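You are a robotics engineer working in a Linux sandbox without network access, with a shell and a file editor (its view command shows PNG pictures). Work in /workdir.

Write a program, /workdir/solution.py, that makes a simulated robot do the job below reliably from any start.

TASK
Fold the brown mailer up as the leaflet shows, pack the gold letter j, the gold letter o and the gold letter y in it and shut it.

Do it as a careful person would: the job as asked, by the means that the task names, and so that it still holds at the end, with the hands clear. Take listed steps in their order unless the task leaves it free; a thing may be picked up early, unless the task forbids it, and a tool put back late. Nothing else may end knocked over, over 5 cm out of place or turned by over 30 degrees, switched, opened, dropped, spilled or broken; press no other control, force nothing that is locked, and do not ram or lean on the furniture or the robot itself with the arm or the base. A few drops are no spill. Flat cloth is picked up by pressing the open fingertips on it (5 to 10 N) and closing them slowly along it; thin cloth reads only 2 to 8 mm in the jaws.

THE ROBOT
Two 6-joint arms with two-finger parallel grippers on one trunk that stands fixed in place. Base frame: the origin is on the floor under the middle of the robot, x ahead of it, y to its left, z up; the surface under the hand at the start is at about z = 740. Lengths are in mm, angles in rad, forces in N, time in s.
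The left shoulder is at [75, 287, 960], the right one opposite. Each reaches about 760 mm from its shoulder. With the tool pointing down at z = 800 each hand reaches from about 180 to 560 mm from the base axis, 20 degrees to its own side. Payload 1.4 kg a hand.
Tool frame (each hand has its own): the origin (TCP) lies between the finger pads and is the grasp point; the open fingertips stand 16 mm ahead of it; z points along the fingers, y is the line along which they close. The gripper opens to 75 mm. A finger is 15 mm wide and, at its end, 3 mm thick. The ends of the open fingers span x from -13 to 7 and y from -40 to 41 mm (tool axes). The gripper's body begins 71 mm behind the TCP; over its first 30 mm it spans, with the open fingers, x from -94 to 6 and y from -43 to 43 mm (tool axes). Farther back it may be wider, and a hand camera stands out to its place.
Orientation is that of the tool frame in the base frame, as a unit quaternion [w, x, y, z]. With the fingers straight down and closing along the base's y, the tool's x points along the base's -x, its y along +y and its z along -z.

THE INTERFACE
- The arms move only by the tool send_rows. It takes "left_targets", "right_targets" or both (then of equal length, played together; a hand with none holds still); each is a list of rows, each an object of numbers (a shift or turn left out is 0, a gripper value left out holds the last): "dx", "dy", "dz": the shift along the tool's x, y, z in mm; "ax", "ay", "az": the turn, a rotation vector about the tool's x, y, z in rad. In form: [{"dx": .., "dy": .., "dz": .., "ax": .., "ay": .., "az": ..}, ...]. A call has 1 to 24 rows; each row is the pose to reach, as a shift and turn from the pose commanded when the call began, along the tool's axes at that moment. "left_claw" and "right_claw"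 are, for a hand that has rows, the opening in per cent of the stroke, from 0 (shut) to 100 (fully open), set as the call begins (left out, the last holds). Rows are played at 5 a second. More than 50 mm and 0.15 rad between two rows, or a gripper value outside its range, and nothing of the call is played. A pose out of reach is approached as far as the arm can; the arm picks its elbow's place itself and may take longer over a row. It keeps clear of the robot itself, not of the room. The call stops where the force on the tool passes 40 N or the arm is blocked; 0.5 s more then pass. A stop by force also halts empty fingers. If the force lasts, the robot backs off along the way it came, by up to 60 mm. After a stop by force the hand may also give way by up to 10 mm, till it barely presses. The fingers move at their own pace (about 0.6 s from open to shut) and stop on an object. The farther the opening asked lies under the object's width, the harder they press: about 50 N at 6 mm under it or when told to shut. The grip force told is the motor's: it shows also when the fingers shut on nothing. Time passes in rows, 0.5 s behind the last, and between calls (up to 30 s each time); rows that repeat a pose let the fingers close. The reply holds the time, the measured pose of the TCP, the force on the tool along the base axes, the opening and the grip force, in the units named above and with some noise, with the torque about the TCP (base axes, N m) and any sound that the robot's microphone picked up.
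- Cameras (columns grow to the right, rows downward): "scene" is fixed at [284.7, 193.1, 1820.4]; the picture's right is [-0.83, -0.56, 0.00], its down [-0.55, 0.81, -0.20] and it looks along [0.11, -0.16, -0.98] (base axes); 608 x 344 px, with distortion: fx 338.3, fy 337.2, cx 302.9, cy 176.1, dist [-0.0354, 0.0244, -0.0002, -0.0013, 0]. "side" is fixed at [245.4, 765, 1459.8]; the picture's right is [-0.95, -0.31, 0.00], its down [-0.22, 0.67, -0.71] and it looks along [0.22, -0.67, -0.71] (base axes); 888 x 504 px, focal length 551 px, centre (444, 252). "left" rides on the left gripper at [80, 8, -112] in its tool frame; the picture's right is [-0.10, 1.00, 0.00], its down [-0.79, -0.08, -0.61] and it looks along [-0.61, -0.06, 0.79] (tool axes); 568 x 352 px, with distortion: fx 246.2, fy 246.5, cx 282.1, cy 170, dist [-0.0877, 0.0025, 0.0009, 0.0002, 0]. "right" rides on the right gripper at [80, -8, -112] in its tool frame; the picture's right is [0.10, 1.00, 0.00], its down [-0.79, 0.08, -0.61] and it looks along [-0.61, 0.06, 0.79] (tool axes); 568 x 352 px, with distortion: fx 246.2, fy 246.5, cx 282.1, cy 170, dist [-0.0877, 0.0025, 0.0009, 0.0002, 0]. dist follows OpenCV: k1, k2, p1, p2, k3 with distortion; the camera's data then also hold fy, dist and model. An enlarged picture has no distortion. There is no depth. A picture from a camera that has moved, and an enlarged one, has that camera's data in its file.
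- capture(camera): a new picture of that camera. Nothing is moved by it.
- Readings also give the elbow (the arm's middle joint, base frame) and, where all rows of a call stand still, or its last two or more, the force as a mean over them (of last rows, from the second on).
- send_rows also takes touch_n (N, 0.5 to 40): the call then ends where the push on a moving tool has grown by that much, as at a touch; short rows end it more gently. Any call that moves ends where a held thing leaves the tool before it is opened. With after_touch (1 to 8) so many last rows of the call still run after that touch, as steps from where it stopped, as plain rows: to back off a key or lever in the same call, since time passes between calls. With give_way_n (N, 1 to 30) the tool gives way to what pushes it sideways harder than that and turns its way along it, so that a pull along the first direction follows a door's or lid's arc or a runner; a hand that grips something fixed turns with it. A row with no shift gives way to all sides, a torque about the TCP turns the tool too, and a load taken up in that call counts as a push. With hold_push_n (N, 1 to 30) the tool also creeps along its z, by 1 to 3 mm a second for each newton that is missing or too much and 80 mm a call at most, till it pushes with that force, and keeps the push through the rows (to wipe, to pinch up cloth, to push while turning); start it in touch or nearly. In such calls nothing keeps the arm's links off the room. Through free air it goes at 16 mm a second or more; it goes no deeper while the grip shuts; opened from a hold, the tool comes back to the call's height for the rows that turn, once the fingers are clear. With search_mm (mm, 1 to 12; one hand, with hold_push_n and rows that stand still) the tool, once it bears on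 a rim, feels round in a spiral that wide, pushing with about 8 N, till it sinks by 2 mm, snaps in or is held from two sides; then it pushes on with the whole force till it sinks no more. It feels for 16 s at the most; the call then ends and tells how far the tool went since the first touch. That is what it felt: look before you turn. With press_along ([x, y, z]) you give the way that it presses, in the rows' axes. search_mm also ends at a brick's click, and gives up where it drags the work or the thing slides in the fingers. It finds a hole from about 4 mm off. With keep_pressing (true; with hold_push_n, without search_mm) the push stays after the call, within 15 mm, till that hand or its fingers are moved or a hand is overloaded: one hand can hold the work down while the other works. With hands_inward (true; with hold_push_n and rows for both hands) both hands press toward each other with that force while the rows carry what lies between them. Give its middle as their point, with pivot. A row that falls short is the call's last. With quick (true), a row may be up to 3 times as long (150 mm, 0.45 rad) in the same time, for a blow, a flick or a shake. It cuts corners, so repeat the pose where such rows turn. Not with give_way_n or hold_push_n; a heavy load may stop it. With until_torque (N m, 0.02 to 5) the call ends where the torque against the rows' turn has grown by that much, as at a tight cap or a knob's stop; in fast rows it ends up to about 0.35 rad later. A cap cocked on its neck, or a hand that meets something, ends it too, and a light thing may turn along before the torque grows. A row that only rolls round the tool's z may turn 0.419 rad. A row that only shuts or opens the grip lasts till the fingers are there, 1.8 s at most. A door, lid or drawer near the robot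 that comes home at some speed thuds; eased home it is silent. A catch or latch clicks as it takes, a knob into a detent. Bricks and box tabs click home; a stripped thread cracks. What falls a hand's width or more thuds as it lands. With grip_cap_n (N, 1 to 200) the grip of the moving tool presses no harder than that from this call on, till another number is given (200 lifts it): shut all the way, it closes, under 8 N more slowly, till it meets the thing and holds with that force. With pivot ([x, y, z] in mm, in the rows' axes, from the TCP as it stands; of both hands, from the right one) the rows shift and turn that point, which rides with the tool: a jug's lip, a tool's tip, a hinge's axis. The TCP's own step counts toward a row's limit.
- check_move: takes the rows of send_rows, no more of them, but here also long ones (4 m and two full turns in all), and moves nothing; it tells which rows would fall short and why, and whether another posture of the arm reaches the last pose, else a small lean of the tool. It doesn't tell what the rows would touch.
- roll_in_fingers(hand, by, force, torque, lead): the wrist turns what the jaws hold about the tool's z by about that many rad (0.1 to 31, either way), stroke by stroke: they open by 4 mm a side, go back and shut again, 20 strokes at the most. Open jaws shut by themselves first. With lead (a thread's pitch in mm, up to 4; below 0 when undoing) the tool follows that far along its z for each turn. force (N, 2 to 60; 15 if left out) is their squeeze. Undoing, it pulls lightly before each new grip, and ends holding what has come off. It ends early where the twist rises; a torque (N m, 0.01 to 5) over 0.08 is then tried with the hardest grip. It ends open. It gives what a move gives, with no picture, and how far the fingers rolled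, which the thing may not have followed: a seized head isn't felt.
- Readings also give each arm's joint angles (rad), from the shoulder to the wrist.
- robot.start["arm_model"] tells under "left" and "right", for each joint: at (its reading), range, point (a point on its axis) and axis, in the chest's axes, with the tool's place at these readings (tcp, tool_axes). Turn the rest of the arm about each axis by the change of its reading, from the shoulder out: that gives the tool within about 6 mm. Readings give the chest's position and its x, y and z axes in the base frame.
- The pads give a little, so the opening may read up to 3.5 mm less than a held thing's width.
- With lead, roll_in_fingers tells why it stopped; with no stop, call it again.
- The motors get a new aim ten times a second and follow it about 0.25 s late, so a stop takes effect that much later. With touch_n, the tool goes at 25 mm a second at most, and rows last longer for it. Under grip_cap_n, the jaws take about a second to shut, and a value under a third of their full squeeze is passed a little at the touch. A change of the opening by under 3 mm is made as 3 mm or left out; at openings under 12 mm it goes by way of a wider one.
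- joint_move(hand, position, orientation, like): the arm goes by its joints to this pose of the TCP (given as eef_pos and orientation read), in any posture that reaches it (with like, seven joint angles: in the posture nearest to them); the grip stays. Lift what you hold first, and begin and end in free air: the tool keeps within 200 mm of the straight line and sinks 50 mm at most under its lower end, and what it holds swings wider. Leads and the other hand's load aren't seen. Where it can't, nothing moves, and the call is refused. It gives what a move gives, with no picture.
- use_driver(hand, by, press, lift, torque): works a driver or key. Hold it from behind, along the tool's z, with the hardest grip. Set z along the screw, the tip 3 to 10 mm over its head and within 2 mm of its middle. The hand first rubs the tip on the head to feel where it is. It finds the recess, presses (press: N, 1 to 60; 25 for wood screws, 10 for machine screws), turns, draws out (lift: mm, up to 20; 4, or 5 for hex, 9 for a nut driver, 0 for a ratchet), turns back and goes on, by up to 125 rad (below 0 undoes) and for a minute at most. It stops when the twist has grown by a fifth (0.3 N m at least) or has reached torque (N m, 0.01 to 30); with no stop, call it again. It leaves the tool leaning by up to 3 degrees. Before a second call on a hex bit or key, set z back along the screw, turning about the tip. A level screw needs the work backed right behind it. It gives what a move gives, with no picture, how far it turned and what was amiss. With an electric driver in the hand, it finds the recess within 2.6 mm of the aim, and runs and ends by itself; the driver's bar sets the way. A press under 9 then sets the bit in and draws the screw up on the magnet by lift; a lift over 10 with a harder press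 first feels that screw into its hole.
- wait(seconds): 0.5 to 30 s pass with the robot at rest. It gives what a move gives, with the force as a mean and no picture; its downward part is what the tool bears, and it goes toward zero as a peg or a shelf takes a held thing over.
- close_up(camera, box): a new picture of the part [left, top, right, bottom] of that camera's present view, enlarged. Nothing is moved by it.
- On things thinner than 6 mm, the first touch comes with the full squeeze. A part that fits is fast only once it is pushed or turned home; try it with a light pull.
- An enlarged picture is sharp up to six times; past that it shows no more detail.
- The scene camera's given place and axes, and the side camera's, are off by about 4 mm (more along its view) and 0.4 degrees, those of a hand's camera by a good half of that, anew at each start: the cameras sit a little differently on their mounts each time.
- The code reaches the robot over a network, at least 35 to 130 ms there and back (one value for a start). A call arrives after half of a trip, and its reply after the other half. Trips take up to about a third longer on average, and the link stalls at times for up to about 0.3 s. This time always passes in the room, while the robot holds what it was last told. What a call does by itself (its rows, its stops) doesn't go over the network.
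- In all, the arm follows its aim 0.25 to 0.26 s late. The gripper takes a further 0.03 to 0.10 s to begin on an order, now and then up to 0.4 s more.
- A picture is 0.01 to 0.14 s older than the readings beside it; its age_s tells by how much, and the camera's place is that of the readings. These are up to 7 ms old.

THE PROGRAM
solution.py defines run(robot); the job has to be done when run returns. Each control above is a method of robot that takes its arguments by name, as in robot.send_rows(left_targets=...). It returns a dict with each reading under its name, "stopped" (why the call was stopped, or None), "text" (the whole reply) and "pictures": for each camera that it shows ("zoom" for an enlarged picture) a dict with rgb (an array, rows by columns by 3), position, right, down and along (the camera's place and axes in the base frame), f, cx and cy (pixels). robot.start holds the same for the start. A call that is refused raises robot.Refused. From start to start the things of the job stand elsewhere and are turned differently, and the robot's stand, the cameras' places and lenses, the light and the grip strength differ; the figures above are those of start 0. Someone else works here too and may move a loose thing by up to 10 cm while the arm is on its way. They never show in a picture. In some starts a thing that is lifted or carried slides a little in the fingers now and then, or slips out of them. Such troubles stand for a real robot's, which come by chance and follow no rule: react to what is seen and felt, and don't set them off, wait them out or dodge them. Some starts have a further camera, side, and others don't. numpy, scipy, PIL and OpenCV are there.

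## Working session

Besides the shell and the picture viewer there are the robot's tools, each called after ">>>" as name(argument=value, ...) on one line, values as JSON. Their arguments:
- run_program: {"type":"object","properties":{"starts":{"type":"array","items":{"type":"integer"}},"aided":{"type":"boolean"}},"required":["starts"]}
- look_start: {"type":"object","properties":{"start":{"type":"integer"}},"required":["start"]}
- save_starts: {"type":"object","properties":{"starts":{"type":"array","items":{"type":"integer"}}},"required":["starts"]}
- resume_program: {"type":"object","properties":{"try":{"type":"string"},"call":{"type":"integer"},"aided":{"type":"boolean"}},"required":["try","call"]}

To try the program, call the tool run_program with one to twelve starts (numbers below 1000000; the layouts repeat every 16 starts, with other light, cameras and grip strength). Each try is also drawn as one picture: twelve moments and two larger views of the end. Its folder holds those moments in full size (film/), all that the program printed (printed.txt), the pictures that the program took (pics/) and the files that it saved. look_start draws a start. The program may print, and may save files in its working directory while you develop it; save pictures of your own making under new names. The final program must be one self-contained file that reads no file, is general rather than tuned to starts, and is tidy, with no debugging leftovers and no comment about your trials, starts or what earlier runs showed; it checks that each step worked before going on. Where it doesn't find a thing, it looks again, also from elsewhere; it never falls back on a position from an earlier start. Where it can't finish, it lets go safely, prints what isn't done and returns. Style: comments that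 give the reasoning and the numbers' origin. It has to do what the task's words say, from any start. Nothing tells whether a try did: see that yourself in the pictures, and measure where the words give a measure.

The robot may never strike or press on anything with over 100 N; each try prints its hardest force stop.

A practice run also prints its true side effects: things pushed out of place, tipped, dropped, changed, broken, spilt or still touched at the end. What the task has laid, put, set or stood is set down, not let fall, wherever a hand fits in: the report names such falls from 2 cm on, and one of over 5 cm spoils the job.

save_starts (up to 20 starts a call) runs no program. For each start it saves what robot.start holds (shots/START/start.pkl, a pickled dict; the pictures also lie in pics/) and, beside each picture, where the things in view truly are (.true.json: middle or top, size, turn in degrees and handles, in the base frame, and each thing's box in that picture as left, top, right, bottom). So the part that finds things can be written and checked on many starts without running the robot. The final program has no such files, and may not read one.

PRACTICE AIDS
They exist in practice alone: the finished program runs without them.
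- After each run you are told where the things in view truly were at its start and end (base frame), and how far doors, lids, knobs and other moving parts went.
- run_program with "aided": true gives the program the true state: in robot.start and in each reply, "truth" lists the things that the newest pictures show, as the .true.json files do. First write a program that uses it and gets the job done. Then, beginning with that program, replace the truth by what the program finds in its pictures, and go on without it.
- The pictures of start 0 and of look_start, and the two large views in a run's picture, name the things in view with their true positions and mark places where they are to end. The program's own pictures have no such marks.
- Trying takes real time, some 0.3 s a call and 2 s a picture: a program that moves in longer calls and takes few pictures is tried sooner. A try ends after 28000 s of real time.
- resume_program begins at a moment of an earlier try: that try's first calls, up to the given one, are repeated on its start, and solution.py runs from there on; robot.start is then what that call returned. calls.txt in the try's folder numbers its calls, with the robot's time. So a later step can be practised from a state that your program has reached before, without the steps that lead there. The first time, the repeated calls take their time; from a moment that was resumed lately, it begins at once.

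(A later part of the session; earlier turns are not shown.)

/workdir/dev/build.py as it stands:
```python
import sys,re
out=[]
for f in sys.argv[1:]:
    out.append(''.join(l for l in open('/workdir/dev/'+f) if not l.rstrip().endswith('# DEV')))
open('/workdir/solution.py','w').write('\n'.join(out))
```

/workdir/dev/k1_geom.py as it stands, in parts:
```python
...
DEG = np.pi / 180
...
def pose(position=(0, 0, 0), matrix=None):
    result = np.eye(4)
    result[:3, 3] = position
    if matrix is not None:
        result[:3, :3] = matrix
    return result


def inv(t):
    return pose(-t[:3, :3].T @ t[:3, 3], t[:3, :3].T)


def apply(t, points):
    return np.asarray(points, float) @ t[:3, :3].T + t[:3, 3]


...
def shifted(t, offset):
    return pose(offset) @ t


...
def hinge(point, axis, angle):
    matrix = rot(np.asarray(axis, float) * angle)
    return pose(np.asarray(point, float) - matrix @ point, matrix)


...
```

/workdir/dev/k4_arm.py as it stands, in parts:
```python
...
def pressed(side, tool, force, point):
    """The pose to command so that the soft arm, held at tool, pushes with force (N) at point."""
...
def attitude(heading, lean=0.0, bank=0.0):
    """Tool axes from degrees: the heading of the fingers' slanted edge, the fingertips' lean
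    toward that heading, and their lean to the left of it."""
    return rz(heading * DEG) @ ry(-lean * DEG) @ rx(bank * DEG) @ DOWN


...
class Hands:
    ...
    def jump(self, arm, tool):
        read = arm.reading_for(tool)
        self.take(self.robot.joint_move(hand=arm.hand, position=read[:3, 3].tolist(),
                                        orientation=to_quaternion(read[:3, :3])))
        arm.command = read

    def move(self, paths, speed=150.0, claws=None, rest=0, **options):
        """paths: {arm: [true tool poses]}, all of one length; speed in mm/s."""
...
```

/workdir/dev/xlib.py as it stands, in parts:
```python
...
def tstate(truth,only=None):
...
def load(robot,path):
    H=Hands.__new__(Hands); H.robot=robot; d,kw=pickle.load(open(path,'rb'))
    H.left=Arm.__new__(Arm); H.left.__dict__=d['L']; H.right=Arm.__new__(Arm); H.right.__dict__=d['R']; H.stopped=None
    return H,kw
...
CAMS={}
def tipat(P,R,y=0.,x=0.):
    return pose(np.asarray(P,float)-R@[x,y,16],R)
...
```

View /workdir/runs/016_start10/film.png

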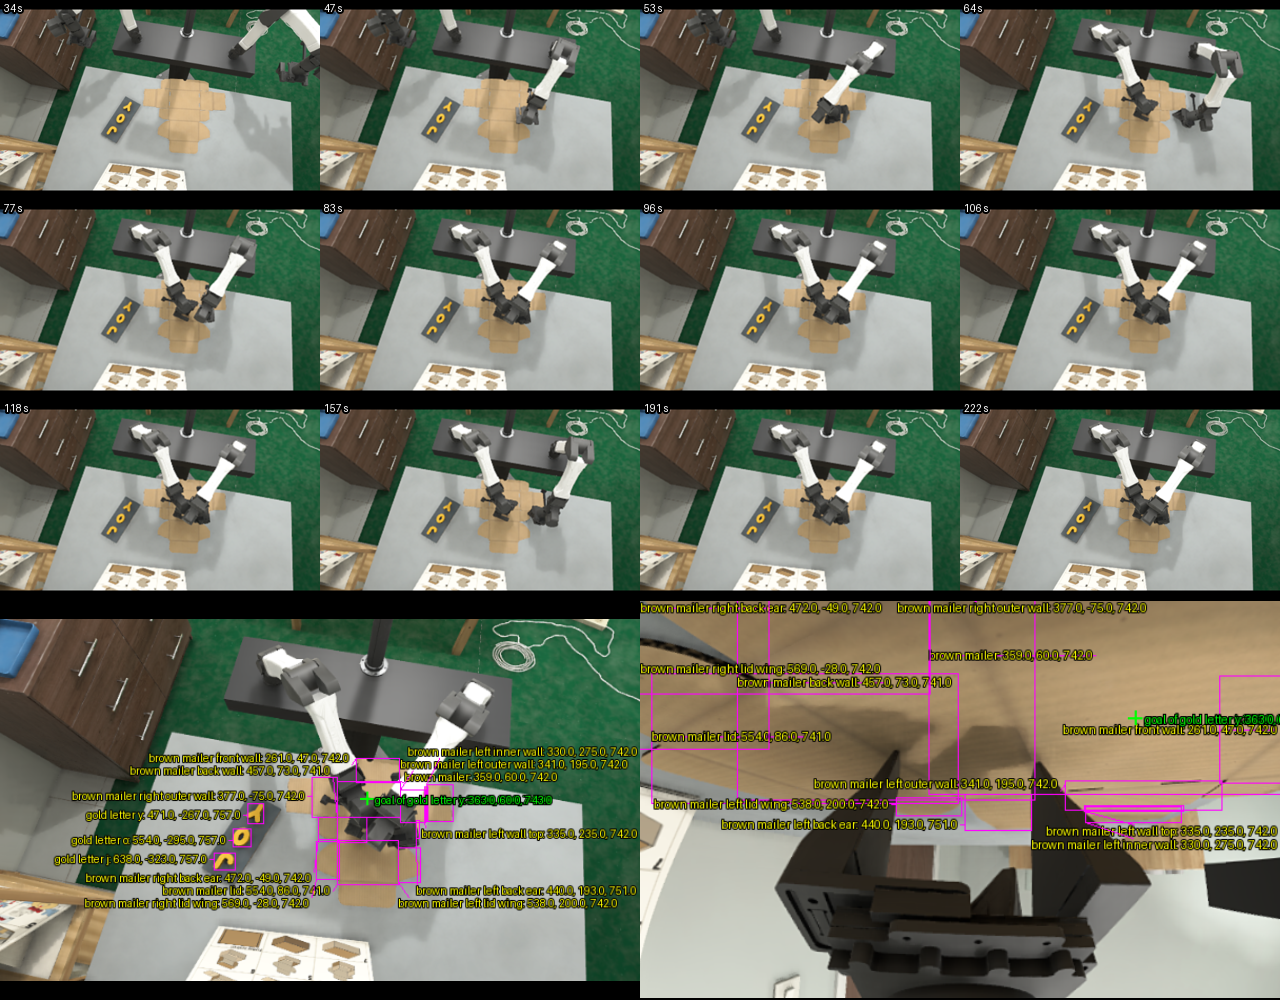

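```bash
cd /workdir/dev
cat > x5.py <<'E'
from xlib import *  # DEV
def run(robot):
    H,kw=load(robot,'/workdir/runs/005_start10/cal.pkl'); box=kw['box']; CAMS.update(kw['cams'])
    L,Rr=H.left,H.right; B=box[:3,:3]
    W=lambda u,v,z: apply(box,[u,v,z])
    def go(T,sp=40,claw=None,only='Lbe',tag=None,**o):
        H.move({L:[box@t for t in T] if isinstance(T,list) else [box@T]},speed=sp,claws=None if claw is None else {L:claw},**o)
        if tag is not None: print(tag,'F',B.T@L.force,'w',L.width,H.reply['left_grasp_force'],H.stopped or '',tstate(H.reply['truth'],only))
    def pr(T,A,f): return inv(box)@pressed(1,box@T,np.array([0,0,-f]),apply(box,A))
    u=93; C=np.array([u,95,1.5]); A=np.array([u,91,3.]); ax=np.array([1.,0,0]); R=attitude(0,8,-2.8)
    T0=tipat([u,152.3,0.],R,30.5)
    H.jump(L,box@shifted(T0,[0,0,80])); H.move({L:[box@shifted(T0,[0,0,10])]},claws={L:61})
    go([shifted(T0,d) for d in ([0,3,6],[0,3,0],[0,-3,0])]+[pr(T0,A,20)])
    go(pr(T0,A,20),claw=0,grip_cap_n=7.5,rest=4,tag='grip')
    go([pr(hinge(C,ax,a*DEG)@T0,A,20) for a in (10,20,30,40,52)],sp=60,tag=52,only='box Lbe')
    T=shifted(hinge(C,ax,52*DEG)@T0,[0,0,3])
    go(T); go(T,claw=70,grip_cap_n=200); go(T@pose([0,0,-30]),tag='away',sp=100)
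    def at(phi,w,dz): return shifted(hinge(C,ax,phi*DEG)@tipat([u,92,3],attitude(0,8,0),-w/2),[0,0,dz])
    go([at(0,70,50),at(0,70,0)],sp=100)
    for w,phi in ((58,0),(48,12),(38,16),(26,16),(14,10),(3,5)): go(pr(at(phi,w,0),A,6),claw=w if w>5 else 0,grip_cap_n=20,rest=2,tag='w%d'%w,only='box Lbe')
    for a in (15,25,35,45,55): go(pr(at(a,3,0),A,15),sp=80,tag=a,only='box Lbe')
    go(at(-20,3,3),sp=100); go(at(-20,3,8),claw=24,rest=2); go(at(-20,3,8)@pose([0,0,-80]),tag='free',sp=100,only='box Lbe')
    go(at(-20,3,8)@pose([0,30,-100]),claw=0,sp=100)
    Rh=B@attitude(70,35)
    H.jump(Rr,tipat(W(u,-60,80),Rh)); H.move({Rr:[tipat(W(u,-60,8),Rh)]},claws={Rr:60}); T=tipat(W(u,-60,3),Rh)
    H.move({Rr:[pressed(-1,T,np.array([0,0,-14.]),W(u,-60,3))]},speed=40)
    def fin(a,r=45): return tipat(apply(hinge(C,ax,a*DEG),[u,95+r,-3]),attitude(0,8,np.clip(a-120,-40,0)))
    go([shifted(fin(30),[0,40,50]),shifted(fin(30),[0,30,0]),fin(40)],sp=100,tag='under')
    for a in (80,110,125,140,155,170,185): go([fin(a-10),fin(a)],sp=60,tag='push %d'%a,only='box Lbe')
    go([fin(x) for x in range(160,30,-20)],sp=100,tag='free')
    go([fin(x) for x in range(60,121,20)],sp=100,tag='hold')
    for k in range(6): robot.wait(seconds=30)
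    go([fin(x) for x in range(120,30,-20)],sp=100,tag='free')
E
python3 build.py k1_geom.py k2_model.py k3_vision.py k4_arm.py xlib.py x5.py; python3 dry.py 10 ../runs/005_start10/cal.pkl 2>&1 | head
```

```text
!! REACH left call 5 margin 0.06 beam 159 hands 523 [-0.6  1.4  0.7  1.5 -0.7 -0.8] [430. 158. 730.] [548, 538, 455]
!! REACH left call 6 margin -0.07 beam 162 hands 508 [-0.6  1.4  0.7  1.6 -0.7 -0.8] [432. 170. 775.] [548, 538, 455]
!! REACH left call 7 margin -0.17 beam 163 hands 494 [-0.6  1.4  0.6  1.7 -0.7 -0.8] [432. 159. 785.] [548, 538, 455]
!! REACH left call 8 margin 0.02 beam 166 hands 494 [-0.6  1.2  0.8  1.5 -0.6 -0.8] [431. 155. 797.] [550, 538, 455]
!! REACH left call 19 margin -0.14 beam 162 hands 523 [-0.6  1.7  0.2  1.7 -0.6 -0.9] [432. 135. 694.] [552, 538, 455]
!! REACH left call 20 margin 0.05 beam 160 hands 526 [-0.6  1.5  0.6  1.5 -0.6 -0.9] [432. 139. 698.] [553, 538, 455]
dry ok
```

```bash
cd /workdir; ls; ls dev runs; wc -l dev/*.py
```

```text
dev
geo.py
mont.py
pics
rect.py
runs
shots
show_truth.py
solution.py
start0
top16.py
dev:
004_start15.pkl
004_start6.pkl
base.py
build.py
cal1.py
cal2.py
cal3.py
clear.pkl
dry.py
fitclear.py
fitclear2.py
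fitclear3.py
fitk.py
k1_geom.py
k2_model.py
k3_vision.py
k4_arm.py
t1.py
x1.py
x2.py
x3.py
x4.py
x5.py
xlib.py

runs:
002_start0
003_start0
004_start15
004_start6
005_start10
006_start10
007_start10
008_start10
009_start10
010_start10
011_start10
012_start10
013_start10
014_start10
015_start10
016_start10
   81 dev/base.py
    5 dev/build.py
   21 dev/cal1.py
   50 dev/cal2.py
   56 dev/cal3.py
   42 dev/dry.py
   14 dev/fitclear.py
   35 dev/fitclear2.py
   25 dev/fitclear3.py
   18 dev/fitk.py
  144 dev/k1_geom.py
   83 dev/k2_model.py
   68 dev/k3_vision.py
  166 dev/k4_arm.py
   13 dev/t1.py
   19 dev/x1.py
   38 dev/x2.py
   43 dev/x3.py
   31 dev/x4.py
   33 dev/x5.py
   70 dev/xlib.py
 1055 total
```

```bash
cd /workdir/dev; cat k1_geom.py k2_model.py k4_arm.py
```

```text
import numpy as np
import cv2
from scipy.ndimage import map_coordinates
from scipy.optimize import least_squares
from scipy.spatial.transform import Rotation

TABLE = 740.0          # height of the table top
DEG = np.pi / 180


# --------------------------------------------------------------------------
# Poses are 4 x 4 matrices, in mm.
# --------------------------------------------------------------------------

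def rot(vector):
    angle = float(np.linalg.norm(vector))
    if angle < 1e-12:
        return np.eye(3)
    x, y, z = np.asarray(vector, float) / angle
    k = np.array([[0, -z, y], [z, 0, -x], [-y, x, 0]])
    return np.eye(3) + np.sin(angle) * k + (1 - np.cos(angle)) * k @ k


def rx(a):
    return np.array([[1, 0, 0], [0, np.cos(a), -np.sin(a)], [0, np.sin(a), np.cos(a)]])


def ry(a):
    return np.array([[np.cos(a), 0, np.sin(a)], [0, 1, 0], [-np.sin(a), 0, np.cos(a)]])


def rz(a):
    return np.array([[np.cos(a), -np.sin(a), 0], [np.sin(a), np.cos(a), 0], [0, 0, 1]])


def rotvec(matrix):
    return Rotation.from_matrix(matrix).as_rotvec()


def unit(vector):
    vector = np.asarray(vector, float)
    return vector / np.linalg.norm(vector)


def pose(position=(0, 0, 0), matrix=None):
    result = np.eye(4)
    result[:3, 3] = position
    if matrix is not None:
        result[:3, :3] = matrix
    return result


def inv(t):
    return pose(-t[:3, :3].T @ t[:3, 3], t[:3, :3].T)


def apply(t, points):
    return np.asarray(points, float) @ t[:3, :3].T + t[:3, 3]


def twist(x):
    return pose(x[:3], rot(x[3:]))


def untwist(t):
    return np.r_[t[:3, 3], rotvec(t[:3, :3])]


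def shifted(t, offset):
    return pose(offset) @ t


def between(a, b, share):
    turn = rotvec(a[:3, :3].T @ b[:3, :3])
    return pose(a[:3, 3] + share * (b[:3, 3] - a[:3, 3]), a[:3, :3] @ rot(share * turn))


def hinge(point, axis, angle):
    matrix = rot(np.asarray(axis, float) * angle)
    return pose(np.asarray(point, float) - matrix @ point, matrix)


def from_quaternion(q):
    return Rotation.from_quat([q[1], q[2], q[3], q[0]]).as_matrix()


def to_quaternion(matrix):
    x, y, z, w = Rotation.from_matrix(matrix).as_quat()
    return [float(w), float(x), float(y), float(z)]


# --------------------------------------------------------------------------
# The arm.  Lengths and ranges are those of robot.start["arm_model"].
# Joints: swing, shoulder, elbow, wrist pitch, wrist yaw, roll, with the signs
# made alike for both arms.  side is +1 for the left and -1 for the right.
# --------------------------------------------------------------------------

UPPER_ARM, FOREARM, FOREARM_KINK, WRIST_LINK = 264.0, 252.2, 0.2402, 74.0
WRIST_TO_TCP = np.array([44.0, 0.0, 166.4])
JOINT_LOW = np.array([-2.5, -1.53, 0.24, -1.535, -1.535, -2.059])
JOINT_HIGH = np.array([2.5, 2.05, 3.05, 1.535, 1.535, 2.059])


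def arm_root(side):
    return np.array([60.0, 300.0 * side, 960.0])


def arm_points(side, q):
    """Shoulder, elbow, wrist pitch joint, wrist centre, and the tool's pose."""
    swing = rz(q[0])
    angles = (q[1], q[1] + q[2] - FOREARM_KINK, q[1] + q[2] + q[3])
    points = [arm_root(side) + 20 * swing[:, 0]]
    for length, angle in zip((UPPER_ARM, FOREARM, WRIST_LINK), angles):
        points.append(points[-1] + length * (swing @ [np.sin(angle), 0, np.cos(angle)]))
    matrix = swing @ ry(angles[2]) @ rx(q[4]) @ rz(q[5])
    return points, pose(points[-1] + matrix @ WRIST_TO_TCP, matrix)


def forward(side, q):
    return arm_points(side, q)[1]


def inverse(side, tool):
    """Joint angles for a tool pose, and how far (rad) they are inside their ranges."""
    wrist = tool[:3, 3] - tool[:3, :3] @ WRIST_TO_TCP - arm_root(side)
    swing = np.arctan2(wrist[1], wrist[0])
    local = rz(-swing) @ tool[:3, :3]
    pitch = np.arctan2(local[0, 2], local[2, 2]) % (2 * np.pi)
    yaw = -np.arcsin(np.clip(local[1, 2], -1, 1))
    roll = np.arctan2(local[1, 0], local[1, 1])
    out = np.hypot(wrist[0], wrist[1]) - 20 - WRIST_LINK * np.sin(pitch)
    up = wrist[2] - WRIST_LINK * np.cos(pitch)
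    span = np.hypot(out, up)
    bend = np.arccos(np.clip((span ** 2 - UPPER_ARM ** 2 - FOREARM ** 2) / (2 * UPPER_ARM * FOREARM), -1, 1))
    shoulder = np.arctan2(out, up) - np.arctan2(FOREARM * np.sin(bend), UPPER_ARM + FOREARM * np.cos(bend))
    elbow = bend + FOREARM_KINK
    q = np.array([swing, shoulder, elbow, pitch - shoulder - elbow, yaw, roll])
    stretch = (UPPER_ARM + FOREARM - span) / 150
    return q, min((q - JOINT_LOW).min(), (JOINT_HIGH - q).min(), stretch)


def read_joints(reply, hand, side):
    q = reply[hand + "_joint angles"]
    return np.array([-side * q[0], q[1], q[3], q[4], -side * (q[5] - np.pi / 2), -side * q[6]])
from k1_geom import *  # DEV

# --------------------------------------------------------------------------
# The mailer.  Its frame has the origin on the table under the middle of the
# floor, u toward the lid, v to the left.  The figures were measured on
# enlarged pictures of the flat blank; the creases lie in the card's mid-plane.
# --------------------------------------------------------------------------

CARD = 3.0
WALL_U, WALL_HEIGHT = 61.5, 74.5          # creases of the front and back wall
EAR_V, EAR_END = 95.0, 152.3
SIDE_V, RIM_V, INNER_V, SIDE_END = 98.3, 173.3, 180.1, 252.5
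LID_U, TUCK_U, TUCK_END = 136.0, 256.0, 324.7
WING_V, WING_END = 86.0, 152.0


def mirrored(half):
    return half + [(u, -v) for u, v in reversed(half)]


def make_panels():
    """name: (parent, a point of the crease, its axis, corners when flat)."""
    panels = {
        "floor": (None, None, None, mirrored([(-WALL_U, SIDE_V), (WALL_U, SIDE_V)])),
        "front": ("floor", (-WALL_U, 0), (0, 1),
                  mirrored([(-127.3, 5), (-131, 8.7), (-LID_U, 10), (-LID_U, EAR_V), (-WALL_U, EAR_V)])),
        "back": ("floor", (WALL_U, 0), (0, -1), mirrored([(WALL_U, EAR_V), (LID_U, EAR_V)])),
        "lid": ("back", (LID_U, 0), (0, -1), mirrored([(LID_U, WING_V), (TUCK_U, WING_V)])),
        "tuck": ("lid", (TUCK_U, 0), (0, -1),
                 mirrored([(TUCK_U, 82), (304.7, 82), (312.4, 80.5), (318.8, 76.1), (323.2, 69.7), (TUCK_END, 62)])),
    }
    ear = [(134, EAR_V), (132, 127.7), (118, EAR_END), (68.3, EAR_END), (64.3, 148.3), (64.3, EAR_V)]
    wing = [(139, WING_V), (142, 103), (150, 118), (160, 129.5), (170, 139), (189, WING_END), (225.7, WING_END),
            (249.4, WING_V)]
    for s in (1, -1):
        for name, parent, crease, corners in (
                ("front ear", "front", EAR_V, [(-u, v) for u, v in ear]),
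                ("back ear", "back", EAR_V, ear),
                ("wing", "lid", WING_V, wing),
                ("outer", "floor", SIDE_V, [(-62.5, SIDE_V), (-62.5, RIM_V), (62.5, RIM_V), (62.5, SIDE_V)]),
                ("rim", ("outer", s), RIM_V, [(-58.5, RIM_V), (-58.3, INNER_V), (58.3, INNER_V), (58.5, RIM_V)]),
                ("inner", ("rim", s), INNER_V,
                 [(-58.3, INNER_V), (-55.7, SIDE_END), (55.7, SIDE_END), (58.3, INNER_V)])):
            panels[name, s] = (parent, (0, s * crease), (s, 0), [(u, s * v) for u, v in corners])
    return panels


PANELS = make_panels()


def panel_poses(angles):
    """Where each panel has gone from its flat place, for crease angles in degrees."""
    poses = {"floor": np.eye(4)}
    for name, (parent, point, axis, _) in PANELS.items():
        if parent is not None:
            poses[name] = poses[parent] @ hinge(np.array([*point, CARD / 2]), (*axis, 0), angles.get(name, 0) * DEG)
    return poses


def flat_outline():
    half = [(-127.3, 5), (-131, 8.7), (-LID_U, 10), (-LID_U, EAR_V), (-134, EAR_V), (-132, 127.7), (-118, EAR_END),
            (-68.3, EAR_END), (-62.5, 148.3), (-62.5, 174.5), (-58.5, 174.5), (-55.7, SIDE_END), (-44, SIDE_END),
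            (-42.5, 255.7), (-22, 255.7), (-20.5, SIDE_END), (20.5, SIDE_END), (22, 255.7), (42.5, 255.7),
            (44, SIDE_END), (55.7, SIDE_END), (58.5, 174.5), (62.5, 174.5), (62.5, 148.3), (68.3, EAR_END),
            (118, EAR_END), (132, 127.7), (134, EAR_V), (LID_U, 88), (139, 88)]
    half += PANELS["wing", 1][3][1:-1] + [(248.7, 88), (TUCK_U, 87.5)] + PANELS["tuck"][3][:6]
    return np.array(mirrored(half), float)


OUTLINE = flat_outline()


def outline_samples(step=6.0):
    """Points along the longer edges of the flat blank's top face, with outward normals."""
    points, normals = [], []
    for a, b in zip(OUTLINE, np.roll(OUTLINE, -1, 0)):
        length = np.linalg.norm(b - a)
        if length >= 14:
            along = (b - a) / length
            for s in np.linspace(4, length - 4, max(int((length - 8) / step) + 1, 2)):
                points.append([*(a + along * s), CARD])
                normals.append([-along[1], along[0], 0])
    return np.array(points), np.array(normals)
from k3_vision import *  # DEV

# --------------------------------------------------------------------------
# Where a hand truly is.  The motors' readings are off by an offset in each
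# joint, a shift and tilt of the arm's root and some sag under the hand's
# weight; the camera also sits a little off on its mount.
# --------------------------------------------------------------------------

#                      joint offsets (rad)                    root (mm, rad)       sag (rad / N m)
ERROR_MEAN = np.r_[0, 0, 0, 0, 0, 0, 0, 0, 0, 0, -0.015, 0.006, 0.011, 0.010, np.zeros(6)]
ERROR_SPREAD = np.r_[0.012, 0.012, 0.03, 0.06, 0.03, 0.04, 15, 5, 4, 0.008, 0.008, 0.005, 0.005, 0.005,
                     2.5, 2.5, 2.5, 0.004, 0.004, 0.004]


def sag_torques(side, q):
    """Gravity's torque (N m) on elbow, wrist pitch and wrist yaw, from rough link masses."""
    points, tool = arm_points(side, q)
    pitch_axis = rz(q[0])[:, 1]
    yaw_axis = rz(q[0]) @ ry(q[1] + q[2] + q[3])[:, 0]
    masses = [((points[1] + points[2]) / 2, 0.85), ((points[2] + points[3]) / 2, 0.46),
              (apply(tool, [-44, 0, -131]), 0.35), (apply(tool, [-40, 0, -95]), 0.55)]
    return np.array([sum(-9.81e-3 * kg * (axis[0] * (at - joint)[1] - axis[1] * (at - joint)[0])
                         for at, kg in masses[k:])
                     for k, (axis, joint) in enumerate(zip((pitch_axis, pitch_axis, yaw_axis), points[1:]))])


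def true_tool(side, errors, read):
    q = inverse(side, read)[0]
    bent = q + errors[:6]
    bent[2:5] += errors[11:14] * sag_torques(side, q)
    root = pose(arm_root(side))
    return root @ twist(np.r_[errors[6:11], 0]) @ inv(root) @ forward(side, bent) @ inv(forward(side, q)) @ read


STIFFNESS = np.array([85.0, 85.0, 80.0, 12.0, 12.0, 11.0])      # N m / rad, from give against felt force


def pressed(side, tool, force, point):
    """The pose to command so that the soft arm, held at tool, pushes with force (N) at point."""
    q = inverse(side, tool)[0]
    here = forward(side, q)
    local = apply(inv(here), point)
    torques = np.array([(apply(forward(side, q + 1e-5 * step), local) - point) @ force / 1e-2 for step in np.eye(6)])
    return forward(side, q + torques / STIFFNESS) @ inv(here) @ tool


class Arm:
    def __init__(self, hand, start):
        self.hand, self.side = hand, 1 if hand == "left" else -1
        self.errors = ERROR_MEAN.copy()
        self.sightings = []
        self.take(start)
        self.command = self.read.copy()
        self.mount = inv(self.read) @ camera_pose(start["pictures"][hand])

    def take(self, reply):
        self.read = pose(reply[self.hand + "_eef_pos"], from_quaternion(reply[self.hand + "_orientation"]))
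        self.force = np.array(reply[self.hand + "_wrist_force"], float)
        self.width = reply[self.hand + "_width"]

    @property
    def tool(self):
        return true_tool(self.side, self.errors, self.read)

    @property
    def aim(self):
        return true_tool(self.side, self.errors, self.command)

    def reading_for(self, tool):
        read = tool
        for _ in range(4):
            read = twist(untwist(tool @ inv(true_tool(self.side, self.errors, read)) @ read))
        return read

    def margin(self, tool):
        return inverse(self.side, self.reading_for(tool))[1]

    def camera(self, picture, errors=None):
        """True pose of the hand's camera when it took the picture."""
        errors = self.errors if errors is None else errors
        return true_tool(self.side, errors, camera_pose(picture) @ inv(self.mount)) @ self.mount @ twist(errors[14:])

    def add_sighting(self, picture, box, view, information):
        """Refit the errors to all views of the mailer so far."""
        scatter = np.diag([0.4, 0.4, 0.4, 0.0015, 0.0015, 0.0015]) ** 2      # play in the joints
        weight = np.linalg.cholesky(np.linalg.inv(np.linalg.inv(information) + scatter)).T
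        self.sightings.append(({k: picture[k] for k in ("position", "right", "down", "along")}, box, view, weight))

        def misfit(x):
            errors = ERROR_MEAN + x * ERROR_SPREAD
            return np.concatenate([x] + [w @ untwist(inv(self.camera(p, errors)) @ b @ inv(v))
                                         for p, b, v, w in self.sightings])

        fit = least_squares(misfit, (self.errors - ERROR_MEAN) / ERROR_SPREAD, loss="soft_l1", f_scale=2.5,
                            max_nfev=6)
        self.errors = ERROR_MEAN + fit.x * ERROR_SPREAD


DOWN = np.diag([-1.0, 1.0, -1.0])      # fingers down, closing along y, camera toward the robot


def attitude(heading, lean=0.0, bank=0.0):
    """Tool axes from degrees: the heading of the fingers' slanted edge, the fingertips' lean
    toward that heading, and their lean to the left of it."""
    return rz(heading * DEG) @ ry(-lean * DEG) @ rx(bank * DEG) @ DOWN


class Unfinished(Exception):
    """A step did not work and cannot be made good."""


class Hands:
    """Moves both arms through true poses; keeps the commanded poses that rows count from."""

    def __init__(self, robot):
        self.robot = robot
        self.left, self.right = Arm("left", robot.start), Arm("right", robot.start)
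        self.stopped = None

    def take(self, reply):
        self.left.take(reply)
        self.right.take(reply)
        self.reply = reply
        return reply

    def picture(self, camera):
        return self.robot.capture(camera=camera)["pictures"][camera]

    def jump(self, arm, tool):
        read = arm.reading_for(tool)
        self.take(self.robot.joint_move(hand=arm.hand, position=read[:3, 3].tolist(),
                                        orientation=to_quaternion(read[:3, :3])))
        arm.command = read

    def move(self, paths, speed=150.0, claws=None, rest=0, **options):
        """paths: {arm: [true tool poses]}, all of one length; speed in mm/s."""
        arms = list(paths)
        rows = {arm: [] for arm in arms}
        last = {arm: arm.aim for arm in arms}
        for goals in zip(*paths.values()):
            count = 1
            for arm, goal in zip(arms, goals):
                step = untwist(inv(last[arm]) @ goal)
                count = max(count, np.linalg.norm(step[:3]) / min(speed / 5, 45),
                            np.linalg.norm(step[3:]) / min(speed / 800, 0.135))
            count = int(np.ceil(count))
            for arm, goal in zip(arms, goals):
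                rows[arm] += [arm.reading_for(between(last[arm], goal, (k + 1) / count)) for k in range(count)]
                last[arm] = goal
        for arm in arms:
            rows[arm] += rows[arm][-1:] * rest
        for first in range(0, len(rows[arms[0]]), 24):
            call = dict(options)
            for arm in arms:
                steps = [untwist(inv(arm.command) @ row) for row in rows[arm][first:first + 24]]
                call[arm.hand + "_targets"] = [dict(zip(("dx", "dy", "dz", "ax", "ay", "az"), s.tolist()))
                                               for s in steps]
                if claws and arm in claws and first == 0:
                    call[arm.hand + "_claw"] = float(np.clip(claws[arm] / 0.75, 0, 100))
            reply = self.take(self.robot.send_rows(**call))
            self.stopped = reply["stopped"] or next((f"{key}: {reply[key]}" for key in reply if "out of reach" in key), None)
            for arm in arms:
                arm.command = arm.read.copy() if self.stopped else rows[arm][first:first + 24][-1]
            if self.stopped:
                return False
        return True
```

```bash
cd /workdir/dev; cat xlib.py x5.py dry.py build.py
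```

```text
from k4_arm import *  # DEV
import pickle, time, os
np.set_printoptions(precision=1,suppress=True,linewidth=200)
SHORT={'front wall':'F','back wall':'B','lid':'Lid','tuck flap':'Tk','front ear':'fe','back ear':'be','outer wall':'o','wall top':'t','inner wall':'i','lid wing':'w'}
def tstate(truth,only=None):
    out=[]
    for t in truth or []:
        n=t['name'].replace('brown mailer ','')
        if 'now' in t:
            p=''
            if n.startswith('left '): p='L';n=n[5:]
            if n.startswith('right '): p='R';n=n[6:]
            out.append('%s%s=%.0f'%(p,SHORT[n],t['now']))
        elif n=='brown mailer': out.insert(0,'box%s y%.0f t%.0f'%([int(x) for x in t['centre']],t['yaw']+90,t['tilt']))
    if only: out=[o for o in out if o.split('=')[0].split('[')[0] in only.split()]
    return ' '.join(out[:1]+sorted(out[1:]))
def truth_box(truth):
    T={t['name']:t for t in truth}; c=np.array(T['brown mailer']['centre'])
    return pose([c[0],c[1],TABLE],rz((T['brown mailer']['yaw']+90)*DEG))
def calibrate0(H,box):
    for arm,other in((H.left,H.right),(H.right,H.left)):
        s=arm.side
        H.jump(other,pose([200,-s*520,1000],DOWN))
        n=0
        for (hd,ln,bk,du,dv,dist) in [(-20,0,0,30,0,300),(-70,10,0,0,40,260),(20,-15,15,40,-40,280),(-45,25,-15,0,-40,260),(-30,-20,0,40,60,250),(-60,-10,20,40,-60,270),(0,15,-15,0,-80,260),(-40,0,0,0,-100,260),(-40,20,0,0,-60,300)]:
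            R=attitude(hd*s,ln,bk*s); look=R@[-.35,0,.94]
            cam=apply(box,[du,-dv*s,0])-look*dist
            T=pose(cam-R@[80,0,-112],R)
            if arm.margin(T)<.1 or T[2,3]<830: continue
            H.jump(arm,T); H.take(H.robot.wait(seconds=.5)); p=H.picture(arm.hand)
            v0=inv(arm.camera(p))@box
            view,info,sup=fit_flat_blank(p,v0,(25,15,8,4,3))
            e=untwist(inv(arm.camera(p)@inv(arm.tool)@arm.tool)@box@inv(view))
            if sup>50: arm.add_sighting(p,box,view,info); n+=1
            print(arm.hand,sup,'innov',e[:3],np.degrees(e[3:]))
            if n>=6: break
        H.jump(arm,pose([200,s*520,1000],DOWN))
def save(H,name,**kw):
    r=H.robot; H.robot=None; rep=H.reply; H.reply=None
    pickle.dump((dict(L=H.left.__dict__,R=H.right.__dict__),kw),open(name+'.pkl','wb')); H.robot=r; H.reply=rep
def load(robot,path):
    H=Hands.__new__(Hands); H.robot=robot; d,kw=pickle.load(open(path,'rb'))
    H.left=Arm.__new__(Arm); H.left.__dict__=d['L']; H.right=Arm.__new__(Arm); H.right.__dict__=d['R']; H.stopped=None
    return H,kw
def zoom(H,cam,P,half,start=None):
    c=CAMS[cam]; u=pixels(c,apply(inv(camera_pose(c)),P)); h,w=c['rgb'].shape[:2]
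    hp=half*c['f']/np.linalg.norm(np.array(P)-c['position'])
    b=[max(u[0]-hp*w/h,0),max(u[1]-hp,0),min(u[0]+hp*w/h,w),min(u[1]+hp,h)]
    return H.robot.close_up(camera=cam,box=[float(x) for x in b])
CAMS={}
def tipat(P,R,y=0.,x=0.):
    return pose(np.asarray(P,float)-R@[x,y,16],R)
def look(H,P=None,half=150,cams=('side',)):
    tr=[]
    for c in cams:
        r=zoom(H,c,P,half) if P is not None else H.robot.capture(camera=c)
        tr+=[t for t in r['truth'] if t['name'] not in [a['name'] for a in tr]]
    return tstate(tr)
def extra(r):
    known=('time_s','left_eef','left_ori','left_wrist','left_ft','left_wid','left_grasp','left_joint a','left_elbow','right_eef','right_ori','right_wrist','right_ft','right_wid','right_grasp','right_joint a','right_elbow','chest','left joints allow','right joints allow')
    return ' | '.join(l for l in r['text'].split('\n') if l and not l.startswith(known))
def chk(H,arm,T):
    s=untwist(inv(arm.command)@arm.reading_for(T))
    r=H.robot.check_move(**{arm.hand+'_targets':[dict(zip(("dx", "dy", "dz", "ax", "ay", "az"), s.tolist()))]})
    return r['text']
LOG=[]
def log(H):
    for a in (H.left,H.right):
        LOG.append((a.side,a.command.copy(),a.read.copy(),a.force.copy(),np.array(H.reply[a.hand+'_ft_torque'])))
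def dump(): pickle.dump(LOG,open('log.pkl','wb'))
from xlib import *  # DEV
def run(robot):
    H,kw=load(robot,'/workdir/runs/005_start10/cal.pkl'); box=kw['box']; CAMS.update(kw['cams'])
    L,Rr=H.left,H.right; B=box[:3,:3]
    W=lambda u,v,z: apply(box,[u,v,z])
    def go(T,sp=40,claw=None,only='Lbe',tag=None,**o):
        H.move({L:[box@t for t in T] if isinstance(T,list) else [box@T]},speed=sp,claws=None if claw is None else {L:claw},**o)
        if tag is not None: print(tag,'F',B.T@L.force,'w',L.width,H.reply['left_grasp_force'],H.stopped or '',tstate(H.reply['truth'],only))
    def pr(T,A,f): return inv(box)@pressed(1,box@T,np.array([0,0,-f]),apply(box,A))
    u=93; C=np.array([u,95,1.5]); A=np.array([u,91,3.]); ax=np.array([1.,0,0]); R=attitude(0,8,-2.8)
    T0=tipat([u,152.3,0.],R,30.5)
    H.jump(L,box@shifted(T0,[0,0,80])); H.move({L:[box@shifted(T0,[0,0,10])]},claws={L:61})
    go([shifted(T0,d) for d in ([0,3,6],[0,3,0],[0,-3,0])]+[pr(T0,A,20)])
    go(pr(T0,A,20),claw=0,grip_cap_n=7.5,rest=4,tag='grip')
    go([pr(hinge(C,ax,a*DEG)@T0,A,20) for a in (10,20,30,40,52)],sp=60,tag=52,only='box Lbe')
    T=shifted(hinge(C,ax,52*DEG)@T0,[0,0,3])
    go(T); go(T,claw=70,grip_cap_n=200); go(T@pose([0,0,-30]),tag='away',sp=100)
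    def at(phi,w,dz): return shifted(hinge(C,ax,phi*DEG)@tipat([u,92,3],attitude(0,8,0),-w/2),[0,0,dz])
    go([at(0,70,50),at(0,70,0)],sp=100)
    for w,phi in ((58,0),(48,12),(38,16),(26,16),(14,10),(3,5)): go(pr(at(phi,w,0),A,6),claw=w if w>5 else 0,grip_cap_n=20,rest=2,tag='w%d'%w,only='box Lbe')
    for a in (15,25,35,45,55): go(pr(at(a,3,0),A,15),sp=80,tag=a,only='box Lbe')
    go(at(-20,3,3),sp=100); go(at(-20,3,8),claw=24,rest=2); go(at(-20,3,8)@pose([0,0,-80]),tag='free',sp=100,only='box Lbe')
    go(at(-20,3,8)@pose([0,30,-100]),claw=0,sp=100)
    Rh=B@attitude(70,35)
    H.jump(Rr,tipat(W(u,-60,80),Rh)); H.move({Rr:[tipat(W(u,-60,8),Rh)]},claws={Rr:60}); T=tipat(W(u,-60,3),Rh)
    H.move({Rr:[pressed(-1,T,np.array([0,0,-14.]),W(u,-60,3))]},speed=40)
    def fin(a,r=45): return tipat(apply(hinge(C,ax,a*DEG),[u,95+r,-3]),attitude(0,8,np.clip(a-120,-40,0)))
    go([shifted(fin(30),[0,40,50]),shifted(fin(30),[0,30,0]),fin(40)],sp=100,tag='under')
    for a in (80,110,125,140,155,170,185): go([fin(a-10),fin(a)],sp=60,tag='push %d'%a,only='box Lbe')
    go([fin(x) for x in range(160,30,-20)],sp=100,tag='free')
    go([fin(x) for x in range(60,121,20)],sp=100,tag='hold')
    for k in range(6): robot.wait(seconds=30)
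    go([fin(x) for x in range(120,30,-20)],sp=100,tag='free')
"""Dry run of solution.py on a perfect kinematic robot: reach margins only."""
import sys,pickle,runpy,os,traceback
sys.path.insert(0,'/workdir/dev')
from k1_geom import *
class Refused(Exception): pass
class Fake:
    Refused=Refused
    def __init__(s,start,reads):
        s.start=start; s.T=reads; s.n=0; s.w={'left':75,'right':75}
    def rep(s):
        s.n+=1
        r=dict(stopped=None,text='',truth=[],pictures={c:p for c,p in s.start['pictures'].items()},time_s=s.n); r['pictures']['zoom']=r['pictures']['scene']
        for h,T in s.T.items():
            r.update({h+'_eef_pos':T[:3,3].tolist(),h+'_orientation':to_quaternion(T[:3,:3]),h+'_wrist_force':[0,0,0],h+'_ft_torque':[0,0,0],h+'_width':s.w[h],h+'_grasp_force':0})
        return r
    def chk(s,h,T):
        q,m=inverse(1 if h=='left' else -1,T)
        S=np.array([[85,18,-150,53],[-6,-45,-49,57],[-55,13,-59,113],[-6,45,-49,57]]); p=apply(T,S[:,:3]*[1,1 if h=='left' else -1,1])
        b=(np.hypot(np.maximum(p[:,0]-130,0),np.maximum(np.maximum(800-p[:,2],p[:,2]-850),0))-S[:,3]).min()
        o=s.T['left' if h=='right' else 'right']; w=np.array([[-46,0,z] for z in(-160,-178,-195)])
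        d=np.linalg.norm(apply(T,w)[:,None]-apply(o,w)[None],axis=2).min()-135
        if m<.07 or b<5 or d<10:
            fr=[f for f in traceback.extract_stack() if f.filename.endswith('solution.py')]
            print('!! REACH',h,'call',s.n,'margin %.2f beam %.0f hands %.0f'%(m,b,d),q.round(2),T[:3,3].round(),[f.lineno for f in fr],file=sys.stderr); return True
    def joint_move(s,hand,position,orientation):
        s.T[hand]=pose(position,from_quaternion(orientation)); s.chk(hand,s.T[hand]); return s.rep()
    def send_rows(s,**k):
        for h in s.T:
            if h+'_targets' in k:
                T0=s.T[h]; bad=False
                for row in k[h+'_targets']:
                    T=T0@twist(np.array([row.get(a,0) for a in('dx','dy','dz','ax','ay','az')],float))
                    bad=bad or s.chk(h,T)
                s.T[h]=T
            if h+'_claw' in k: s.w[h]=k[h+'_claw']*.75
        return s.rep()
    def __getattr__(s,n): return lambda **k:s.rep()
st=pickle.load(open(f'/workdir/shots/{sys.argv[1]}/start.pkl','rb'))
d=pickle.load(open(sys.argv[2],'rb'))[0]
os.chdir('/tmp'); sys.stdout=open(os.devnull,'w')
runpy.run_path('/workdir/solution.py')['run'](Fake(st,{'left':d['L']['command'],'right':d['R']['command']}))
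print('dry ok',file=sys.stderr)
import sys,re
out=[]
for f in sys.argv[1:]:
    out.append(''.join(l for l in open('/workdir/dev/'+f) if not l.rstrip().endswith('# DEV')))
open('/workdir/solution.py','w').write('\n'.join(out))
```

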